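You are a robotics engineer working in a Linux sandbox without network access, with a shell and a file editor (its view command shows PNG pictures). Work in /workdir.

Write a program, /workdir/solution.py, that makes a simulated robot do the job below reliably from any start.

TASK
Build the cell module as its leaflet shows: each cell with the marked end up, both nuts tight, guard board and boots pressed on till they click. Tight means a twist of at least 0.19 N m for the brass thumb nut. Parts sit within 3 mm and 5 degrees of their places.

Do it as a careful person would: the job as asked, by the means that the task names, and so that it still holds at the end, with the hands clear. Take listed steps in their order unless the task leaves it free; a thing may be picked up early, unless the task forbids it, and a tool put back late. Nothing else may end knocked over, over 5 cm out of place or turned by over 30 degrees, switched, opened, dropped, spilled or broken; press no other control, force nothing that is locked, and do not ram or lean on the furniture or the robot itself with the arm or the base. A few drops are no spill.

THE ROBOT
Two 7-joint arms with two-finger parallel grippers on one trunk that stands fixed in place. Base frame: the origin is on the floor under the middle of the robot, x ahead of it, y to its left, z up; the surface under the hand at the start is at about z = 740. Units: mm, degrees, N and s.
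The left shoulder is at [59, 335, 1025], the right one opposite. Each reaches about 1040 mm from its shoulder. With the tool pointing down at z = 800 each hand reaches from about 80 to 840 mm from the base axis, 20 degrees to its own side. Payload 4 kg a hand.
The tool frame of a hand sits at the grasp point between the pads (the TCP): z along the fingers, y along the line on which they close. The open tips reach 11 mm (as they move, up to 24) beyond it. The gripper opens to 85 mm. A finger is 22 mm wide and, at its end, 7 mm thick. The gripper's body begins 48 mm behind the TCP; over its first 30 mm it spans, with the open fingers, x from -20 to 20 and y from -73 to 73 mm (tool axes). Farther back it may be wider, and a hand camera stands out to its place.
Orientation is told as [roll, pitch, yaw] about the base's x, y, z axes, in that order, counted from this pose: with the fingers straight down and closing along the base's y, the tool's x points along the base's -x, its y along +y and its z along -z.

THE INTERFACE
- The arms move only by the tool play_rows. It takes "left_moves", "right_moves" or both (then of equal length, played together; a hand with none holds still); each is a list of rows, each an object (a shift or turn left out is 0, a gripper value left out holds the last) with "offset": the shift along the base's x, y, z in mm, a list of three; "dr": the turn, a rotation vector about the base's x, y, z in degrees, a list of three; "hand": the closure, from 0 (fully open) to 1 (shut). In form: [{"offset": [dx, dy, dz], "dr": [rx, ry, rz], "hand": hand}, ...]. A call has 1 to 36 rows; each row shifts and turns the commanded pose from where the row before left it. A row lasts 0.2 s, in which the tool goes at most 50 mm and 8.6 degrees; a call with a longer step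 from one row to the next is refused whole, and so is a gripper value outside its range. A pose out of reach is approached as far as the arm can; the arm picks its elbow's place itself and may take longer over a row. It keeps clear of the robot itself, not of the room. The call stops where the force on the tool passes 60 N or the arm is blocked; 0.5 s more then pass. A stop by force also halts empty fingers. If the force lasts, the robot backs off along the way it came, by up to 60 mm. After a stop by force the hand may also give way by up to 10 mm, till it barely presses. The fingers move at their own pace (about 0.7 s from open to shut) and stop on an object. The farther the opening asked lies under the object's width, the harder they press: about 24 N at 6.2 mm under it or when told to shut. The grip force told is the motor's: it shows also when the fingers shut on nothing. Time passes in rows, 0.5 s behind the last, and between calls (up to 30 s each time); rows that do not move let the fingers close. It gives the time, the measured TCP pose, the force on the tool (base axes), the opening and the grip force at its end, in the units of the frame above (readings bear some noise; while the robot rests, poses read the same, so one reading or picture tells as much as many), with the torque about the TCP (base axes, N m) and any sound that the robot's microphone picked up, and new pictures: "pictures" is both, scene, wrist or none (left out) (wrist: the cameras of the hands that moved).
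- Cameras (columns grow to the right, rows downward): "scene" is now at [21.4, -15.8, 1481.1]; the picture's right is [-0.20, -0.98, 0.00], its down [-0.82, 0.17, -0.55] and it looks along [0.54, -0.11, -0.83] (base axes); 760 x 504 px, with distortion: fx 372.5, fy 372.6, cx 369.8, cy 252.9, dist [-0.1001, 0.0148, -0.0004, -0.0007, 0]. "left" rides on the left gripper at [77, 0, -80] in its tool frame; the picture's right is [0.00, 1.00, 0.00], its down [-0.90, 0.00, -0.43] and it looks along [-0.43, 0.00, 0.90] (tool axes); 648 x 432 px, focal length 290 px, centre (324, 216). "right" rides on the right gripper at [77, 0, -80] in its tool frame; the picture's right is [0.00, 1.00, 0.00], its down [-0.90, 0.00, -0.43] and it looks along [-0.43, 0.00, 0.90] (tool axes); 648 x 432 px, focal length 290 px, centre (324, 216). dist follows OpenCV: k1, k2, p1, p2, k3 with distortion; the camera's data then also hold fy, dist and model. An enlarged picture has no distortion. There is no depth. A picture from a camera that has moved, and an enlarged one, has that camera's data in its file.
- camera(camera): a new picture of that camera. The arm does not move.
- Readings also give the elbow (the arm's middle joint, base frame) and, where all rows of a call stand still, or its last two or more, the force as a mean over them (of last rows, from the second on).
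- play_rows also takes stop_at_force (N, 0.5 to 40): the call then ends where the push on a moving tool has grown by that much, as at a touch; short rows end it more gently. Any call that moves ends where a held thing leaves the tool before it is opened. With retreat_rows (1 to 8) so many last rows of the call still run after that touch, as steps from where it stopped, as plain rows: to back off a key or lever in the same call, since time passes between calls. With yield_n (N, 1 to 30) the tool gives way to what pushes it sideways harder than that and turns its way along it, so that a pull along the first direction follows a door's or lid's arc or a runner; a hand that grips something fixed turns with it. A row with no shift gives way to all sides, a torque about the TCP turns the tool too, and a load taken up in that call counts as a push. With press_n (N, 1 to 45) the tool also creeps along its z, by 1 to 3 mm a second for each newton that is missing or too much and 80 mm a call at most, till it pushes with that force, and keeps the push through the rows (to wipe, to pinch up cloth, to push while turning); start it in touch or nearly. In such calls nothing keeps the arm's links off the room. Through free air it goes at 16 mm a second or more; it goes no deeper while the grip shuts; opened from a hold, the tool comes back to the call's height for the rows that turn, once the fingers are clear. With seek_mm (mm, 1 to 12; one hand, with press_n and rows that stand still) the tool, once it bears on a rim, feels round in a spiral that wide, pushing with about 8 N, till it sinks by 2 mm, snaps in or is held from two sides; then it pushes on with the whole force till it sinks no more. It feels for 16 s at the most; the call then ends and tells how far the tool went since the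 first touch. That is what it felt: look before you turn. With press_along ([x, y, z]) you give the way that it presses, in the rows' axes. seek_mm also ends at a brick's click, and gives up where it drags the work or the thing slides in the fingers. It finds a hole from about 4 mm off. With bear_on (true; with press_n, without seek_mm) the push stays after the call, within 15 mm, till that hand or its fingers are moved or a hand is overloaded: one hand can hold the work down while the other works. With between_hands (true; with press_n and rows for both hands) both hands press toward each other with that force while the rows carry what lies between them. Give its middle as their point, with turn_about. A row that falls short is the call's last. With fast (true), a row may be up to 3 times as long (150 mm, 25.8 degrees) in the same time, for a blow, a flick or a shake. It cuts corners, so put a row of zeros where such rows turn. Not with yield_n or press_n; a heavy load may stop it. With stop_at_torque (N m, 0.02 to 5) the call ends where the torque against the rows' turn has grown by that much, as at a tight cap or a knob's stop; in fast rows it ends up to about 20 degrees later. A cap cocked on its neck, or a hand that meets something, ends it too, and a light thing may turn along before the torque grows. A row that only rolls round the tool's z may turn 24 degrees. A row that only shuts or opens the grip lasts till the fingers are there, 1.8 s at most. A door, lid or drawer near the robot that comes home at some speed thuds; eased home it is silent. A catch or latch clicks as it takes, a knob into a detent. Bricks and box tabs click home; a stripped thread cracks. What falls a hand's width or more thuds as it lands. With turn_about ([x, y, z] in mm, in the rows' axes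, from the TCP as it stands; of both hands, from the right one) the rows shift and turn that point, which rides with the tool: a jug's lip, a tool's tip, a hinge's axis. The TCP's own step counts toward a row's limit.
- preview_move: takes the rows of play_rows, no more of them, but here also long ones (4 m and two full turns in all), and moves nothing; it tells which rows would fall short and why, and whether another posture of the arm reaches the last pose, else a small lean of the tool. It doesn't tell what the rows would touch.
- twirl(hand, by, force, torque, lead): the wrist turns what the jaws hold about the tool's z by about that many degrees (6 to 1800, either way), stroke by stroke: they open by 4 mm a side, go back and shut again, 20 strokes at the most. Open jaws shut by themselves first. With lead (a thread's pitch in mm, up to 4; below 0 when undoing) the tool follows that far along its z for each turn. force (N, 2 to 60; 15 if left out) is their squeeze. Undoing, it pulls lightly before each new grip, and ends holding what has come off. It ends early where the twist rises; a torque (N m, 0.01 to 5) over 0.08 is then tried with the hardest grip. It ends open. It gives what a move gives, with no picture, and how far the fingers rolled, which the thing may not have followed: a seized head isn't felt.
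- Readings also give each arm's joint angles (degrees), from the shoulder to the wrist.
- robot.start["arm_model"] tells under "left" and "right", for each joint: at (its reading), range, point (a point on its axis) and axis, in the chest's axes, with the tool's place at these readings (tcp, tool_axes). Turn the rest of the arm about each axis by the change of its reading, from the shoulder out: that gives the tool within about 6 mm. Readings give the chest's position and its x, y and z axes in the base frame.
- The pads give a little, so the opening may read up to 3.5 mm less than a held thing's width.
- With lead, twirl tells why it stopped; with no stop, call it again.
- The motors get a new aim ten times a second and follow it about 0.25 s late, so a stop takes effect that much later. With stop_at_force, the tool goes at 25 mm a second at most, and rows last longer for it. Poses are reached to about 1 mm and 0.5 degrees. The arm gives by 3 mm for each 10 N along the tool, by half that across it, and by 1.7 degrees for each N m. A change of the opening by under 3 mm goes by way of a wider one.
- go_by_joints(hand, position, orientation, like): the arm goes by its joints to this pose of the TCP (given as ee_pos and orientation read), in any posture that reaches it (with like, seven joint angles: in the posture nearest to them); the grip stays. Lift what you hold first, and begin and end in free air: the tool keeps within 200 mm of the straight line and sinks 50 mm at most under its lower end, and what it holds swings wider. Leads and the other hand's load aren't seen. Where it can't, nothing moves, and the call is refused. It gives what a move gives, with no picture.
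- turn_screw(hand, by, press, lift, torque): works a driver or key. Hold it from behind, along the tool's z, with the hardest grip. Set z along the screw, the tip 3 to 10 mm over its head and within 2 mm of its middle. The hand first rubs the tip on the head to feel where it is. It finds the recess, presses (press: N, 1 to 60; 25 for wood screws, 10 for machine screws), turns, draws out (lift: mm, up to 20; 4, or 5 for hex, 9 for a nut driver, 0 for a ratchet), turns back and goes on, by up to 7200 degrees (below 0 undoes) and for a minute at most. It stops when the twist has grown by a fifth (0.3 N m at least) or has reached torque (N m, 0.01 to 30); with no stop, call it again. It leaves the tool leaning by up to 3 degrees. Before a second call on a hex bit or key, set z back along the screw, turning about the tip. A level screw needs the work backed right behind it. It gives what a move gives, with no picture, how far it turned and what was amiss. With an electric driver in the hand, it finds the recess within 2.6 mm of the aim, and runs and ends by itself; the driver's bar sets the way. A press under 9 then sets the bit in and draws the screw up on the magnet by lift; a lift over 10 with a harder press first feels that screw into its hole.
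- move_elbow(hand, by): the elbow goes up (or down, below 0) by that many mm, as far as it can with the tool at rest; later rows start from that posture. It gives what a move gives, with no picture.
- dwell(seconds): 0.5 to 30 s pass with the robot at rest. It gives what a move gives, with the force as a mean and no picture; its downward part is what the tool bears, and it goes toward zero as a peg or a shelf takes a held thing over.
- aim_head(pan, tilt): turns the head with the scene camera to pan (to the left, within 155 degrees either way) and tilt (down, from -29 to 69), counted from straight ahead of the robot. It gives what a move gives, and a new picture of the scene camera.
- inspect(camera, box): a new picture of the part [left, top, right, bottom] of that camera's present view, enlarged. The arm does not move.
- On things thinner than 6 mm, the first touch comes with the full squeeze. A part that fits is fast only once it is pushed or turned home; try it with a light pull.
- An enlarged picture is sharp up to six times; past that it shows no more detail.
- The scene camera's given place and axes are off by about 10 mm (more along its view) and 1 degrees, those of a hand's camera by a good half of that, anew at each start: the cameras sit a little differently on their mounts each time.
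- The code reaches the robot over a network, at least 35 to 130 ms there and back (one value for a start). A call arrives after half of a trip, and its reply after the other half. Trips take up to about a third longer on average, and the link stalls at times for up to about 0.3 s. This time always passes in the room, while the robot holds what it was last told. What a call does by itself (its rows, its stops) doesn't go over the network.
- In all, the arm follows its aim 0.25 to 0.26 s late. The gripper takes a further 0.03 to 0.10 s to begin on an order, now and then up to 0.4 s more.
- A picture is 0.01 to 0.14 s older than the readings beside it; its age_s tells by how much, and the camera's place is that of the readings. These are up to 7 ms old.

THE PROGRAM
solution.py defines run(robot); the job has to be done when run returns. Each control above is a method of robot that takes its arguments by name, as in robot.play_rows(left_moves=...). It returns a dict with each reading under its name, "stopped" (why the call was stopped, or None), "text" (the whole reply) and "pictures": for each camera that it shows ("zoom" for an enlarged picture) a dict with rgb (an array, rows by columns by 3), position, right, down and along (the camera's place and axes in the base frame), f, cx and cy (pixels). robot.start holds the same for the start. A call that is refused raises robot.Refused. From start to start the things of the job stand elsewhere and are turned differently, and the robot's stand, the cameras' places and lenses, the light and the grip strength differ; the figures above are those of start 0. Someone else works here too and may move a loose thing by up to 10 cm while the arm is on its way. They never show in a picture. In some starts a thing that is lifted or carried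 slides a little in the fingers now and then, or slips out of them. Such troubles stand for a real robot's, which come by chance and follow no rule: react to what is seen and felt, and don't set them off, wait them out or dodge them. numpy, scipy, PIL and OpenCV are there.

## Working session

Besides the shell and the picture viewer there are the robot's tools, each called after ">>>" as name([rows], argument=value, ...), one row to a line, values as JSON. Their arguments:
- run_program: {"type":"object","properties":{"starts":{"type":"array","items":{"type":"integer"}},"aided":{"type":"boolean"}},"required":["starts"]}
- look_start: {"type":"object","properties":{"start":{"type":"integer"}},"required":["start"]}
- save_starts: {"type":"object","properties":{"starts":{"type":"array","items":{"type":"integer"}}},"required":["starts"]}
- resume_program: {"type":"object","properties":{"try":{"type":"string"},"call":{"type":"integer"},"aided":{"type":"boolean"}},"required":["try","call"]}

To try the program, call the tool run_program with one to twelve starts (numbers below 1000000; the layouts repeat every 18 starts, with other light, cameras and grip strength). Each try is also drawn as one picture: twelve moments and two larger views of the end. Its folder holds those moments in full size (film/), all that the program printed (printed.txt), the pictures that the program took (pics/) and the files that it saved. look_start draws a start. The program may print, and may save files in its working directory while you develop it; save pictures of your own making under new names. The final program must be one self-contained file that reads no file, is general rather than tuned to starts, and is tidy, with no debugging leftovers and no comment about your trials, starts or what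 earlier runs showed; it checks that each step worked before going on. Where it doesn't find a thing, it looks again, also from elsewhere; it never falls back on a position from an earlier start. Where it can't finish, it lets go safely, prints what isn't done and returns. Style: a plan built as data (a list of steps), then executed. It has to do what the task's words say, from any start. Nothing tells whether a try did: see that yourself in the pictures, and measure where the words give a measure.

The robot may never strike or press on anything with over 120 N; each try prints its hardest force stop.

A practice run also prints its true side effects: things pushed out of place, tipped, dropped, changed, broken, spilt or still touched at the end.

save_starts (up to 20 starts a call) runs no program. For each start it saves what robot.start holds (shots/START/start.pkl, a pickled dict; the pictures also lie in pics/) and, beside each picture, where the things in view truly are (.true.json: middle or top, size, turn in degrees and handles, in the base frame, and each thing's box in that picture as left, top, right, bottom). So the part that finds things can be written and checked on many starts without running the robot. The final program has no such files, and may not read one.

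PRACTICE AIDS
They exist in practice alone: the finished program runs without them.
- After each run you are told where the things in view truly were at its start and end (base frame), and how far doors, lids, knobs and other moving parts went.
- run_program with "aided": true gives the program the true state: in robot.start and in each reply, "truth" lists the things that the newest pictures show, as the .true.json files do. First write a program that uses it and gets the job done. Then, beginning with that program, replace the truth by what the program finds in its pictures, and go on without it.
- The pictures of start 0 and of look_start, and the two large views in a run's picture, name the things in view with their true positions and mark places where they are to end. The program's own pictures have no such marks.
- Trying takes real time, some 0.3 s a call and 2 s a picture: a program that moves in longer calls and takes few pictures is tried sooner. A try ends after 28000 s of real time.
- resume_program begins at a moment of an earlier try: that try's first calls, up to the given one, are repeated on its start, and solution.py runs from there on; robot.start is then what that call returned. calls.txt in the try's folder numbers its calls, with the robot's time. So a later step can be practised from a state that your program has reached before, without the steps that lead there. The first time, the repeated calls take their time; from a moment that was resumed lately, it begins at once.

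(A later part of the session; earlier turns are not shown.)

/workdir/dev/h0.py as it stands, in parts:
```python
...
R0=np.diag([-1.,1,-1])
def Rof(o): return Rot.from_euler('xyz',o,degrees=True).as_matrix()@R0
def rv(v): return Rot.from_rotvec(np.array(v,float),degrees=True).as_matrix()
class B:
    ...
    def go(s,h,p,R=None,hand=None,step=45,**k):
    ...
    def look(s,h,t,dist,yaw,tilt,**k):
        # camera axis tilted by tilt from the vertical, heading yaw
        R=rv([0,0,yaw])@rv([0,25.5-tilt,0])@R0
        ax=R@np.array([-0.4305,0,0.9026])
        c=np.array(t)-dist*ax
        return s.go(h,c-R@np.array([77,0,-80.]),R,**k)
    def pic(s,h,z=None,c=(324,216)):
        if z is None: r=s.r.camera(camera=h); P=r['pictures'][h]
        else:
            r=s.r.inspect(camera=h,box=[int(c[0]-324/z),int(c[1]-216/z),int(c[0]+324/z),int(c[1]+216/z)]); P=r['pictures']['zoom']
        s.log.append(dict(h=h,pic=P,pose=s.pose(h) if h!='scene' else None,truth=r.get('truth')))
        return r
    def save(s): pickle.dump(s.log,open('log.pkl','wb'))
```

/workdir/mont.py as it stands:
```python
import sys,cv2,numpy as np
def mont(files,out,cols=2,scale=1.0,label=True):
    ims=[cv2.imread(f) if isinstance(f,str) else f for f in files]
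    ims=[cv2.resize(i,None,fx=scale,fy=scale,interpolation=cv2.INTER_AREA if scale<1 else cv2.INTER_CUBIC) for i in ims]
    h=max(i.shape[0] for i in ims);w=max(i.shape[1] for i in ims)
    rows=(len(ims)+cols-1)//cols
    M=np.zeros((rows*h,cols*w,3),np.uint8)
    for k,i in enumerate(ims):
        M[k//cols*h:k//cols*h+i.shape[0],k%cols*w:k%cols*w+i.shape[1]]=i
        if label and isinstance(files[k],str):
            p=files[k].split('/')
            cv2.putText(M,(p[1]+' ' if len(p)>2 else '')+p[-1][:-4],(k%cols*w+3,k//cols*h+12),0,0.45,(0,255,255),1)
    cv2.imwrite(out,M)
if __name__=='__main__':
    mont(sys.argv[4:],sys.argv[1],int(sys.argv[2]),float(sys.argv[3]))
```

View /workdir/pics/m1.png

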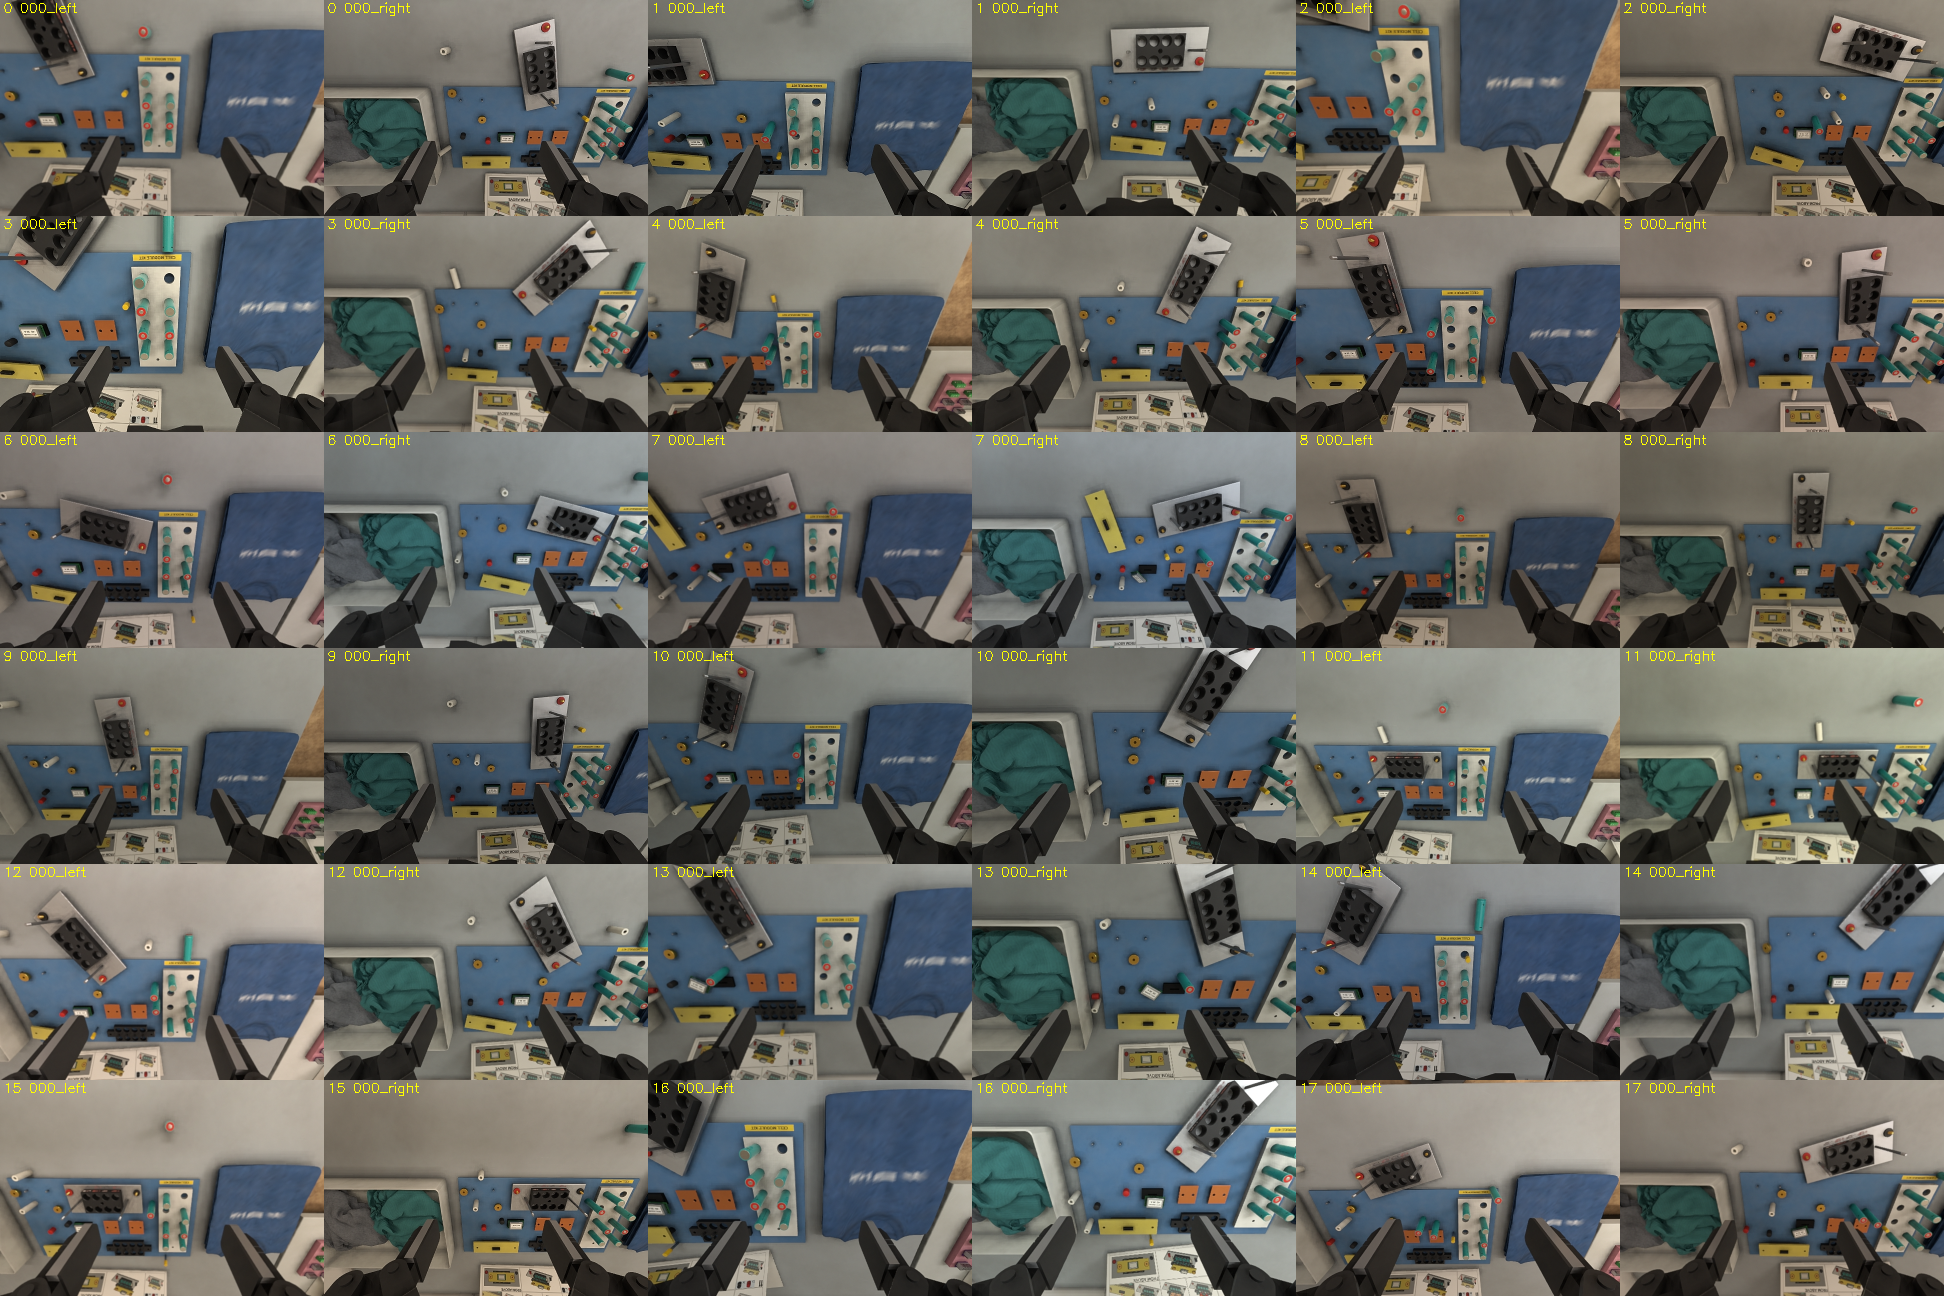

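```bash
cd /workdir; python3 - <<'E'
import pickle,numpy as np,sys
sys.path.insert(0,'dev')
from h0 import *
np.set_printoptions(suppress=True,linewidth=200)
for e in pickle.load(open('runs/003_start0/log.pkl','rb')):
    P=e['pic'];p,R=e['pose']
    C=np.array([P['right'],P['down'],P['along']]).T
    a=np.radians(25.5); M=np.array([[0,1,0],[-np.cos(a),0,-np.sin(a)],[-np.sin(a),0,np.cos(a)]]).T
    Rt=C@M.T
    print(e['h'],p,np.round(Rot.from_matrix(R@R0).as_euler('xyz',degrees=True)),np.round(R.T@(P['position']-p),1),'world diff',np.round(P['position']-Rt@[77,0,-80]-p,2),np.round(Rot.from_matrix(Rt@R.T).as_rotvec(degrees=True),2),P['f'],P['cx'],P['cy'],P['age_s'])
for s in range(18):
    d=pickle.load(open(f'shots/{s}/start.pkl','rb'))
    o=[]
    for h in ('left','right'):
        P=d['pictures'][h]; R=Rof(d[h+'_orientation']); p=np.array(d[h+'_ee_pos'])
        C=np.array([P['right'],P['down'],P['along']]).T;Rt=C@M.T
        o+=[p,np.round(P['position']-Rt@[77,0,-80]-p,2)]
    print(s,*o)
E
```

```text
right [408.4 -58.7 977.7] [ -0.  15. -90.] [ 76.4  -0.6 -80.1] world diff [-0.39 -0.42 -0.17] [ 0.1  -0.12  0.04] 579.9 324.0 216.0 0.092
right [409.1  68.8 934. ] [ -0. -24. -90.] [ 77.1  -0.2 -79.5] world diff [-0.27 -0.11 -0.59] [ 0.06 -0.03 -0.03] 579.9 324.0 216.0 0.073
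right [293.6 -59.2 940. ] [  0. -20.   0.] [ 77.1   0.  -80. ] world diff [-0.04 -0.01  0.06] [-0.01 -0.07 -0.01] 579.9 324.0 216.0 0.071
right [ 646.8 -149.4  919.7] [ 0. 16. -0.] [ 77.   -0.1 -79.7] world diff [ 0.04 -0.19 -0.25] [-0.03 -0.07 -0.04] 869.8 324.0 216.0 0.089
right [ 534.1 -150.6  877.5] [ -0. -30.   0.] [ 77.4  -0.1 -80.1] world diff [-0.32 -0.28 -0.07] [-0.02 -0.03 -0.07] 869.8 324.0 216.0 0.07
right [528.   10.  876.1] [  0. -30.  -0.] [ 76.9  -0.3 -80.4] world diff [-0.09 -0.25  0.38] [ 0.05  0.   -0.  ] 869.8 324.0 216.0 0.082
right [664.3  14.3 901.3] [  0. -15.   0.] [ 77.5  -0.5 -79.4] world diff [-0.15 -0.54 -0.4 ] [-0.03 -0.17 -0.03] 724.0 325.2 217.2 0.078
right [ 631.2 -199.6  877.6] [  0. -30.  -0.] [ 77.4  -0.8 -80.3] world diff [-0.52 -1.06  0.08] [-0.05 -0.02 -0.14] 724.0 325.2 217.2 0.066
right [ 454.1 -249.7  894.3] [ -0. -19.   0.] [ 76.9  -0.7 -79.7] world diff [ 0.18 -0.81 -0.32] [-0.03  0.02 -0.03] 724.0 325.2 217.2 0.078
right [ 602.1 -347.9  895.4] [  0. -19.   0.] [ 77.4  -0.2 -79.9] world diff [-0.26 -0.38 -0.2 ] [-0.04 -0.03 -0.08] 869.8 324.0 216.0 0.096
left [440.4  94.4 887.2] [ -0. -29.   0.] [ 78.5  -2.2 -79.6] world diff [-1.13 -2.2  -1.06] [ 0.07 -0.02 -0.03] 869.8 324.0 216.0 0.103
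left [539.4 170.1 962. ] [-0.  0. -0.] [ 77.5  -1.2 -78.7] world diff [-0.53 -1.01 -1.31] [ 0.12 -0.02  0.02] 579.9 324.0 216.0 0.087
left [539.4 170.1 962. ] [-0.  0. -0.] [ 77.4  -1.2 -78.6] world diff [-0.41 -0.91 -1.4 ] [ 0.15 -0.03  0.05] 289.9 324.0 216.0 0.09
0 [ 507.   195.7 1026.3] [-0.53 -1.67 -0.83] [ 411.8 -204.2 1076.3] [ 0.28 -0.48 -0.23]
1 [ 490.8  233.9 1019.8] [ 0.36  1.18 -0.44] [ 516.  -170.7 1043.9] [ 0.17  0.32 -0.14]
2 [565.2 334.8 996.8] [-1.22 -0.46 -1.03] [ 437.2 -143.  1062. ] [-0.26  0.   -0.06]
3 [537.2  81.3 990.8] [-0.73 -1.26 -0.93] [ 448.9 -306.2 1064.2] [-0.29 -0.6  -0.2 ]
4 [ 444.2  117.6 1048.7] [-1.22 -1.21 -0.82] [ 466.5 -278.7 1077.7] [-2.75 -0.22 -1.46]
5 [ 516.3  169.3 1010.8] [-1.25  0.25 -0.75] [ 496.7 -221.2 1034.4] [-0.45 -0.12 -0.05]
6 [ 451.9   84.9 1039.4] [-1.14  0.05 -0.94] [ 452.2 -301.3 1073.8] [-0.18 -0.15 -0.38]
7 [ 437.9  140.3 1053.1] [ 1.26 -1.45 -0.74] [ 423.8 -178.3 1065.4] [ 0.35 -0.47 -0.05]
8 [ 420.   186.9 1069.8] [ 0.88  1.83 -0.91] [ 431.6 -158.3 1097.3] [ 0.21  0.66 -0.39]
9 [ 430.7  161.5 1088.1] [-1.88 -1.13 -0.99] [ 431.5 -158.8 1100.1] [-0.46 -0.27 -0.06]
10 [ 440.   133.5 1082.8] [ 0.62  1.27 -0.88] [ 481.9 -251.3 1006.4] [ 0.69  0.55 -0.02]
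11 [ 425.7  174.2 1090.9] [ 1.84  0.27 -0.94] [ 432.5 -156.  1054.6] [ 0.8   0.26 -0.41]
12 [ 446.1  112.  1059.4] [ 1.38 -1.22 -0.83] [ 484.3 -246.6 1062.2] [ 0.5  -0.44 -0.11]
13 [ 519.8  159.3 1026.9] [-0.35  1.23 -0.74] [ 506.1 -198.1 1017.1] [-0.05  0.33 -0.15]
14 [ 457.4  293.2 1035.6] [-2.31  0.18 -1.2 ] [ 508.8 -190.6 1046. ] [-0.33 -0.14 -0.03]
15 [ 419.5  188.2 1079.3] [ 1.8   0.87 -0.99] [ 421.3 -184.  1093.4] [ 0.61  0.03 -0.29]
16 [530.4 259.  993.3] [-1.86 -0.46 -0.97] [ 511.7 -183.6 1034.1] [-0.47  0.05 -0.27]
17 [ 439.8  134.2 1072.5] [-0.62  1.77 -0.81] [ 504.6 -201.9 1048.2] [-0.31  0.38 -0.31]
```

```bash
cd /workdir
cat dev/h0.py - > solution.py <<'E'
def run(robot):
    import io,contextlib
    f=open('out.txt','w')
    with contextlib.redirect_stdout(f):
        b=B(robot)
        pl=np.mean([t['centre'] for t in robot.start['truth'] if 'copper' in t['name']],0)
        M=np.array([pl[0]-10,pl[1]-45,746])
        b.go('right',[M[0]-150,-480,1080],rv([0,0,-60])@R0,hand=1)
        for h,s in (('left',1),('right',-1)):
            for (dx,dy),d,yaw,tilt in [((-20,130),410,0,15),((-30,170),400,90,10),((-70,150),420,180,30)]:
                b.look(h,M+[dx,s*dy,0],d,s*yaw,tilt,hand=1)
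                for c in ((162,108),(486,108),(162,324),(486,324)): b.pic(h,2,c)
            b.go(h,[M[0]-150,s*480,1080],rv([0,0,s*120])@R0)
        r=robot.aim_head(pan=float(np.degrees(np.arctan2(M[1],M[0]))),tilt=float(np.degrees(np.arctan2(735,M[0]-60))))
        P=r['pictures']['scene']; b.log.append(dict(h='scene',pic=P,pose=None,truth=r.get('truth')))
        w=P['f']*0.55
        for x in (-1,0):
            for y in (-1,0):
                r=robot.inspect(camera='scene',box=[int(P['cx']+x*w),int(P['cy']+y*w*0.663),int(P['cx']+(x+1)*w),int(P['cy']+(y+1)*w*0.663)])
                b.log.append(dict(h='scene',pic=r['pictures']['zoom'],pose=None,truth=r.get('truth')))
        b.save()
    f.close()
E
```

```text
(no output)
```

>>> run_program(starts=[7], aided=true)

```text
start 7: the program ran to its end; ended at 28 s after 38 calls; force stops 0; side effects: none; picture: runs/004_start7/film.png
truly, at the start (base frame, mm): module base middle [438.0, -6.0, 798.0], turned 105.0 degrees; temperature sensor middle [567.0, -81.0, 769.0], turned -3.0 degrees; teal cell middle [441.0, 194.0, 775.0], turned -31.0 degrees; teal cell middle [616.0, 150.0, 781.0], turned 137.0 degrees; teal cell middle [510.0, 150.0, 781.0], turned -176.0 degrees; teal cell middle [669.0, 205.0, 781.0], turned -129.0 degrees; teal cell middle [569.0, 31.0, 781.0], turned -158.0 degrees; teal cell middle [616.0, 205.0, 781.0], turned -35.0 degrees; teal cell middle [563.0, 205.0, 781.0], turned 12.0 degrees; teal cell middle [669.0, 150.0, 781.0], turned 59.0 degrees; spacer sleeve middle [712.0, -320.0, 771.0], turned 164.0 degrees; spacer sleeve middle [675.0, -217.0, 771.0], turned 147.0 degrees; upper cell holder middle [737.0, 15.0, 760.0], turned -90.0 degrees;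 copper bus plate middle [635.0, 50.0, 757.0], turned -90.0 degrees; copper bus plate middle [635.0, -35.0, 757.0], turned -90.0 degrees; clamp cover middle [472.0, -252.0, 761.0], turned 18.0 degrees
truly, at the end (base frame, mm): module base middle [438.0, -6.0, 798.0], turned 105.0 degrees; temperature sensor middle [567.0, -81.0, 769.0], turned -3.0 degrees; teal cell middle [441.0, 194.0, 775.0], turned -31.0 degrees; teal cell middle [616.0, 150.0, 781.0], turned 137.0 degrees; teal cell middle [510.0, 150.0, 781.0], turned -176.0 degrees; teal cell middle [669.0, 205.0, 781.0], turned -129.0 degrees; teal cell middle [569.0, 31.0, 781.0], turned -158.0 degrees; teal cell middle [616.0, 205.0, 781.0], turned -35.0 degrees; teal cell middle [563.0, 205.0, 781.0], turned 12.0 degrees; teal cell middle [669.0, 150.0, 781.0], turned 59.0 degrees; spacer sleeve middle [712.0, -320.0, 771.0], turned 164.0 degrees; spacer sleeve middle [675.0, -217.0, 771.0], turned 147.0 degrees; upper cell holder middle [737.0, 15.0, 760.0], turned -90.0 degrees; copper bus plate middle [635.0, 50.0, 757.0], turned -90.0 degrees; copper bus plate middle [635.0, -35.0, 757.0], turned -90.0 degrees; clamp cover middle [472.0, -252.0, 761.0], turned 18.0 degrees
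```

```bash
cd /workdir; cat runs/004_start7/out.txt;  python3 mont.py pics/m1.png 6 0.42 $(ls runs/004_start7/pics/*.png | grep -v /000_)
```

```text
right go [ 475. -480. 1080.] err [ 0.1 -1.4 -0.1] [ 0.   0.  -0.1] None [-43.4, 21.5, -35.1, 77.7, 12.2, 84.6, 129.0] 2.4
left go [ 560.    92.5 1049.3] err [ 1.98  1.5  -1.04] [0.1  0.2  0.08] None [13.4, 47.0, -29.8, 40.0, 15.6, 105.6, 146.7] 3.7
left go [ 595.   115.9 1042.3] err [-1.4  -1.27  1.74] [ 0.3  -0.1   0.13] None [5.7, 35.4, -16.8, 60.9, -4.8, 79.7, 71.4] 7.0
left go [ 682.   112.5 1036. ] err [-9.56 -0.5  -0.33] [ -2.    -2.02 -10.99] None [18.7, 61.9, 3.8, 5.2, -5.9, 115.0, -8.1] 10.2
left go [ 475.  480. 1080.] err [ 1.1  0.4 -1.1] [ 0.05 -0.09  0.2 ] None [-21.4, 18.0, -2.0, 78.7, 0.6, 83.2, 79.2] 14.6
right go [ 560.  -167.5 1049.3] err [ 2.38 -0.6  -0.54] [-0.1   0.4   0.02] None [-0.1, 45.8, -45.2, 48.1, 24.9, 104.4, 147.1] 17.0
right go [ 595.  -190.9 1042.3] err [-2.7   1.67  0.44] [-0.2  -0.19 -0.35] None [-10.1, 35.5, -32.4, 64.7, 3.6, 79.5, 72.8] 20.3
right go [ 682.  -187.5 1036. ] err [ 0.14 -0.2  -0.23] [ 0.1  -0.1   0.99] None [12.1, 62.1, -5.4, 5.2, 4.0, 117.0, -12.0] 23.7
right go [ 475. -480. 1080.] err [-1.3  1.1  0.4] [ 0.31 -0.06  0.4 ] None [-35.5, 19.3, -22.2, 78.2, 6.9, 83.9, 74.0] 26.9
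```

View /workdir/pics/m1.png

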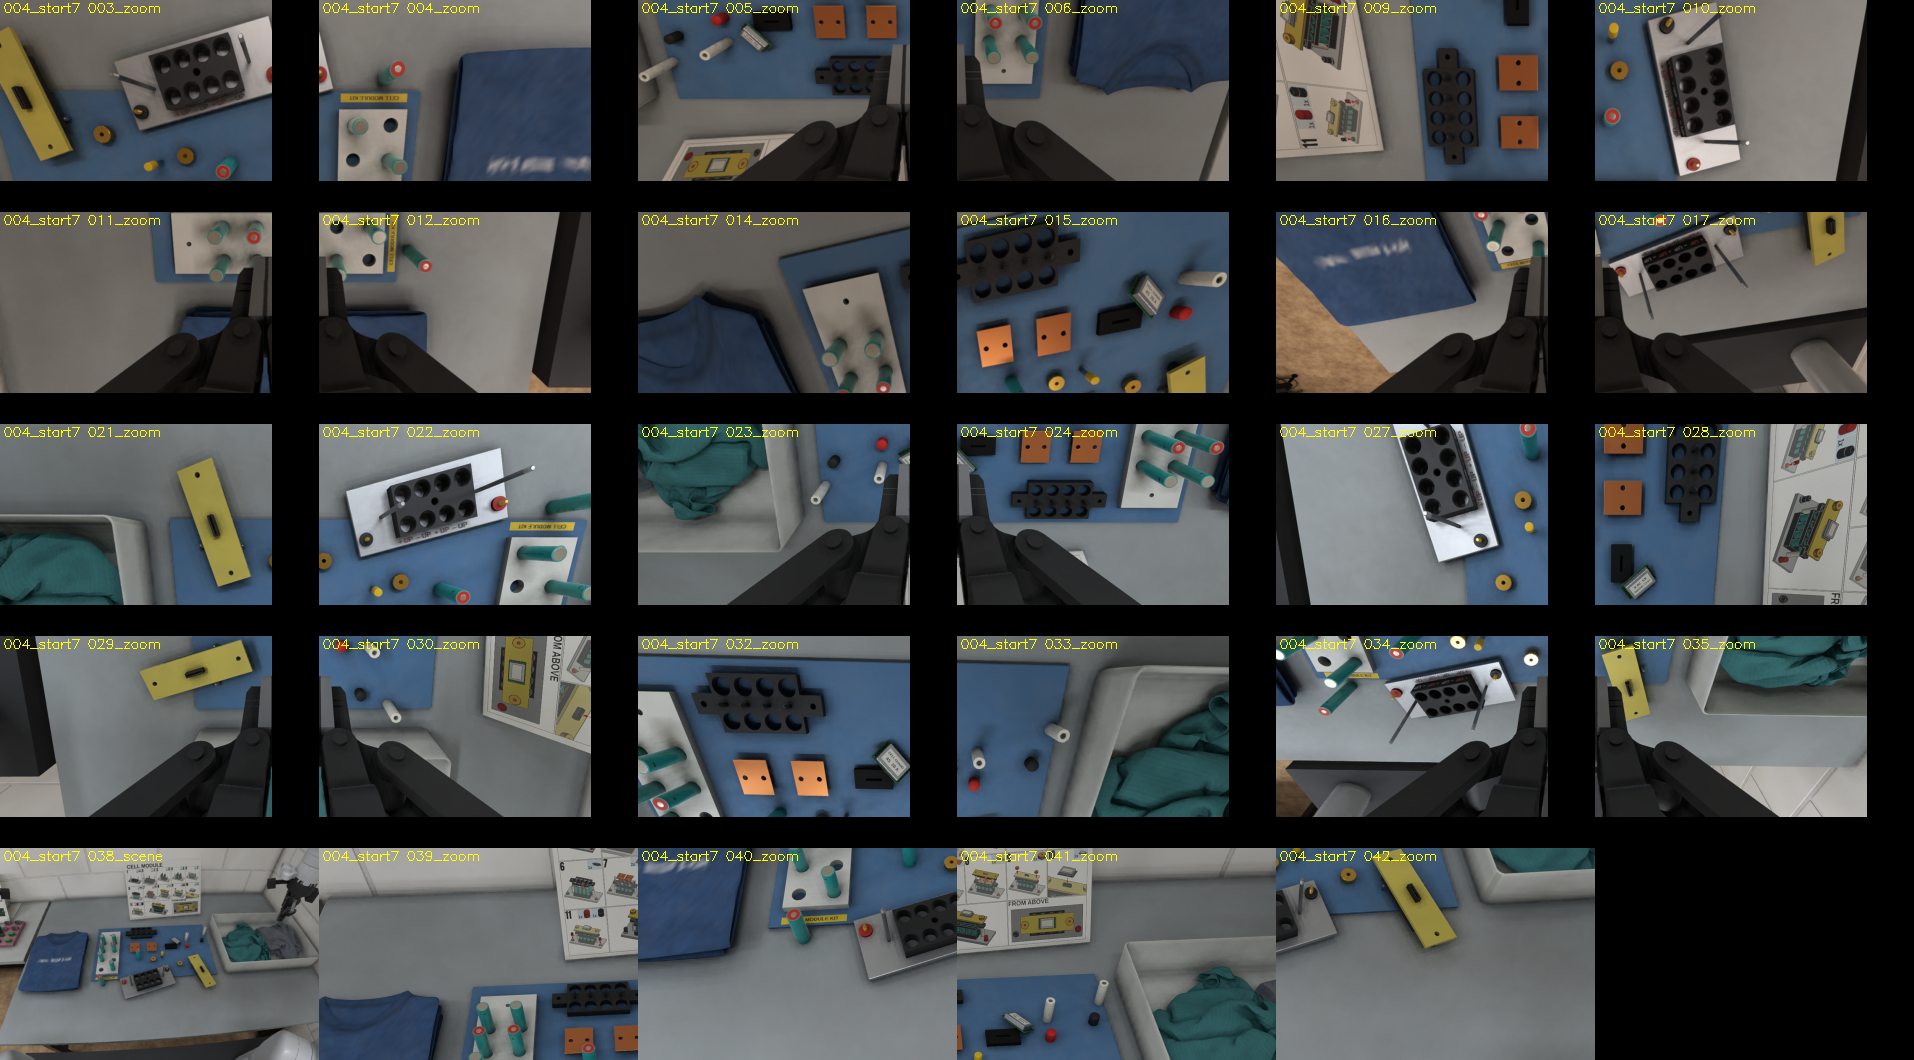

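```bash
cd /workdir; cat > dev/ba0.py <<'E'
import pickle,numpy as np,sys,cv2,itertools,time
sys.path.insert(0,'dev')
from h0 import *
from scipy.optimize import least_squares
np.set_printoptions(suppress=True,linewidth=200,precision=2)
a=np.radians(25.5); M=np.array([[0,1,0],[-np.cos(a),0,-np.sin(a)],[-np.sin(a),0,np.cos(a)]]).T
L=[e for e in pickle.load(open(sys.argv[1],'rb')) if 'dist' not in e['pic']]
sift=cv2.SIFT_create(contrastThreshold=0.015)
t0=time.time()
for e in L:
    P=e['pic']; C=np.array([P['right'],P['down'],P['along']]).T; u,_,vt=np.linalg.svd(C); C=u@vt
    e['C']=C; e['c']=P['position']; K=np.array([[P['f'],0,P['cx']-.5],[0,P['f'],P['cy']-.5],[0,0,1]]); e['K']=K
    s=0.7
    H=K@C.T@np.array([[s,0,200-e['c'][0]],[0,s,-500-e['c'][1]],[0,0,760-e['c'][2]]])
    g=cv2.cvtColor(P['rgb'],cv2.COLOR_RGB2GRAY); g=(255*(g/255.)**0.7).astype(np.uint8)
    W=cv2.warpPerspective(g,H,(1200,1400),flags=cv2.INTER_CUBIC|cv2.WARP_INVERSE_MAP,borderMode=cv2.BORDER_REPLICATE)
    m=cv2.erode(cv2.warpPerspective(np.ones_like(g),H,(1200,1400),flags=cv2.WARP_INVERSE_MAP),np.ones((15,15)))
    k=sift.detect(W,m); k=list({(round(q.pt[0],1),round(q.pt[1],1)):q for q in k if q.size<20}.values())
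    for q in k:q.angle=0
    k,d=sift.compute(W,k)
    e['g']=np.array([q.pt for q in k]).reshape(-1,2)-0.25; e['d']=d
    r=np.c_[e['g'],np.ones(len(k))]@(np.linalg.inv(K)@H).T; e['r']=r/np.linalg.norm(r,axis=1,keepdims=True)
print(time.time()-t0)
I=[];J=[];A=[];Bv=[]
for i,j in itertools.combinations(range(len(L)),2):
    p,q=L[i],L[j]
    if np.linalg.norm(p['c']-q['c'])<5 or len(p['g'])<2 or len(q['g'])<2: continue
    D=np.linalg.norm(p['d'][:,None]-q['d'][None],axis=2); D[np.linalg.norm(p['g'][:,None]-q['g'][None],axis=2)>120]=1e4
    for u in range(len(D)):
        o=np.argsort(D[u])
        if D[u,o[0]]<220 and D[u,o[0]]<0.8*D[u,o[1]] and D[:,o[0]].argmin()==u: I.append(i);J.append(j);A.append(p['r'][u]);Bv.append(q['r'][o[0]])
I,J,A,Bv=map(np.array,(I,J,A,Bv)); print(len(I))
names=['left','right','scene']
for mode in ('cam','tcp'):
    def cams(x):
        cs=[];Cs=[]
        for e in L:
            k=names.index(e['h']); C,c=e['C'],e['c']
            if mode=='tcp' and k<2: p,R=e['pose']; C=R@M; c=p+R@[77,0,-80]
            cs.append(c+C@x[6*k:6*k+3]); Cs.append(C@rv(x[6*k+3:6*k+6]))
        return np.array(cs),np.array(Cs)
    def res(x):
        cs,Cs=cams(x); a=np.einsum('nij,nj->ni',Cs[I],A); b=np.einsum('nij,nj->ni',Cs[J],Bv)
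        n=np.cross(a,b); n/=np.linalg.norm(n,axis=1,keepdims=True)
        return np.r_[((cs[J]-cs[I])*n).sum(1),x*np.tile([.02]*3+[.2]*3,3)]
    x=np.zeros(18)
    for sc in (5,2,1,.5,.25): s=least_squares(res,x,loss='cauchy',f_scale=sc); x=s.x
    r=res(x)[:len(I)]; print(mode,(abs(r)<1).sum(),(abs(r)<.3).sum(),np.median(abs(r[abs(r)<1.5])));print(x.reshape(3,6)); print(np.sqrt(np.diag(np.linalg.inv(s.jac.T@s.jac))).reshape(3,6)*.25)
E
python3 dev/ba0.py runs/004_start7/log.pkl
```

```text
11.31661343574524
1597
cam 967 604 0.23631819049832625
[[ 2.81 -3.38  6.16  0.27 -0.1   0.14]
 [-0.45 -3.32 -3.08  0.58  0.11 -0.07]
 [ 0.94  5.02 -5.84  0.2   0.67  0.32]]
[[0.12 0.17 0.25 0.02 0.02 0.01]
 [0.13 0.19 0.26 0.02 0.02 0.01]
 [0.4  0.5  0.31 0.03 0.02 0.01]]
tcp 958 537 0.2885247348038984
[[ 3.69 -5.02  8.16  0.12 -0.19  0.11]
 [-1.9  -4.2  -1.57  0.46  0.27 -0.07]
 [ 0.1   9.99 -8.25  0.36  0.71  0.24]]
[[0.12 0.18 0.26 0.02 0.01 0.01]
 [0.14 0.22 0.28 0.03 0.02 0.01]
 [0.45 0.57 0.38 0.03 0.03 0.02]]
```

```bash
cd /workdir; cat dev/h0.py - > solution.py <<'E'
def run(robot):
    import io,contextlib
    f=open('out.txt','w')
    with contextlib.redirect_stdout(f):
        b=B(robot)
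        pl=np.mean([t['centre'] for t in robot.start['truth'] if 'copper' in t['name']],0)
        M=np.array([pl[0]-10,pl[1]-45,740])
        b.go('right',[400,-480,1080],rv([0,0,-90])@R0,hand=1)
        for h,s in (('left',1),('right',-1)):
            for c,yaw,pitch in [((-200,150,400),0,10),((-40,130,330),0,-20),((-130,260,380),15,-5),((-60,-20,360),90,0),((-50,270,360),110,12)]:
                R=rv([0,0,s*yaw])@rv([0,pitch,0])@R0
                if yaw>45: R=rv([0,-10,0])@R
                b.go(h,M+np.array(c)*[1,s,1]-R@[77,0,-80],R,hand=1)
                for c in ((162,148),(486,148)): b.pic(h,2,c)
            b.go(h,[400,s*480,1080],rv([0,0,s*90])@R0)
        r=robot.aim_head(pan=float(np.degrees(np.arctan2(M[1],M[0]))),tilt=float(np.degrees(np.arctan2(735,M[0]))))
        P=r['pictures']['scene']; b.log.append(dict(h='scene',pic=P,pose=None,truth=r.get('truth')))
        w=P['f']*0.5; d=M+[-50,0,20]-P['position']; cx=P['cx']+P['f']*(d@P['right'])/(d@P['along']); cy=P['cy']+P['f']*(d@P['down'])/(d@P['along'])
        for x in (-1,0):
            for y in (-1,0):
                r=robot.inspect(camera='scene',box=[int(cx+x*w),int(cy+y*w*0.663),int(cx+(x+1)*w),int(cy+(y+1)*w*0.663)])
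                b.log.append(dict(h='scene',pic=r['pictures']['zoom'],pose=None,truth=r.get('truth')))
        b.save()
    f.close()
E
```

```text
(no output)
```

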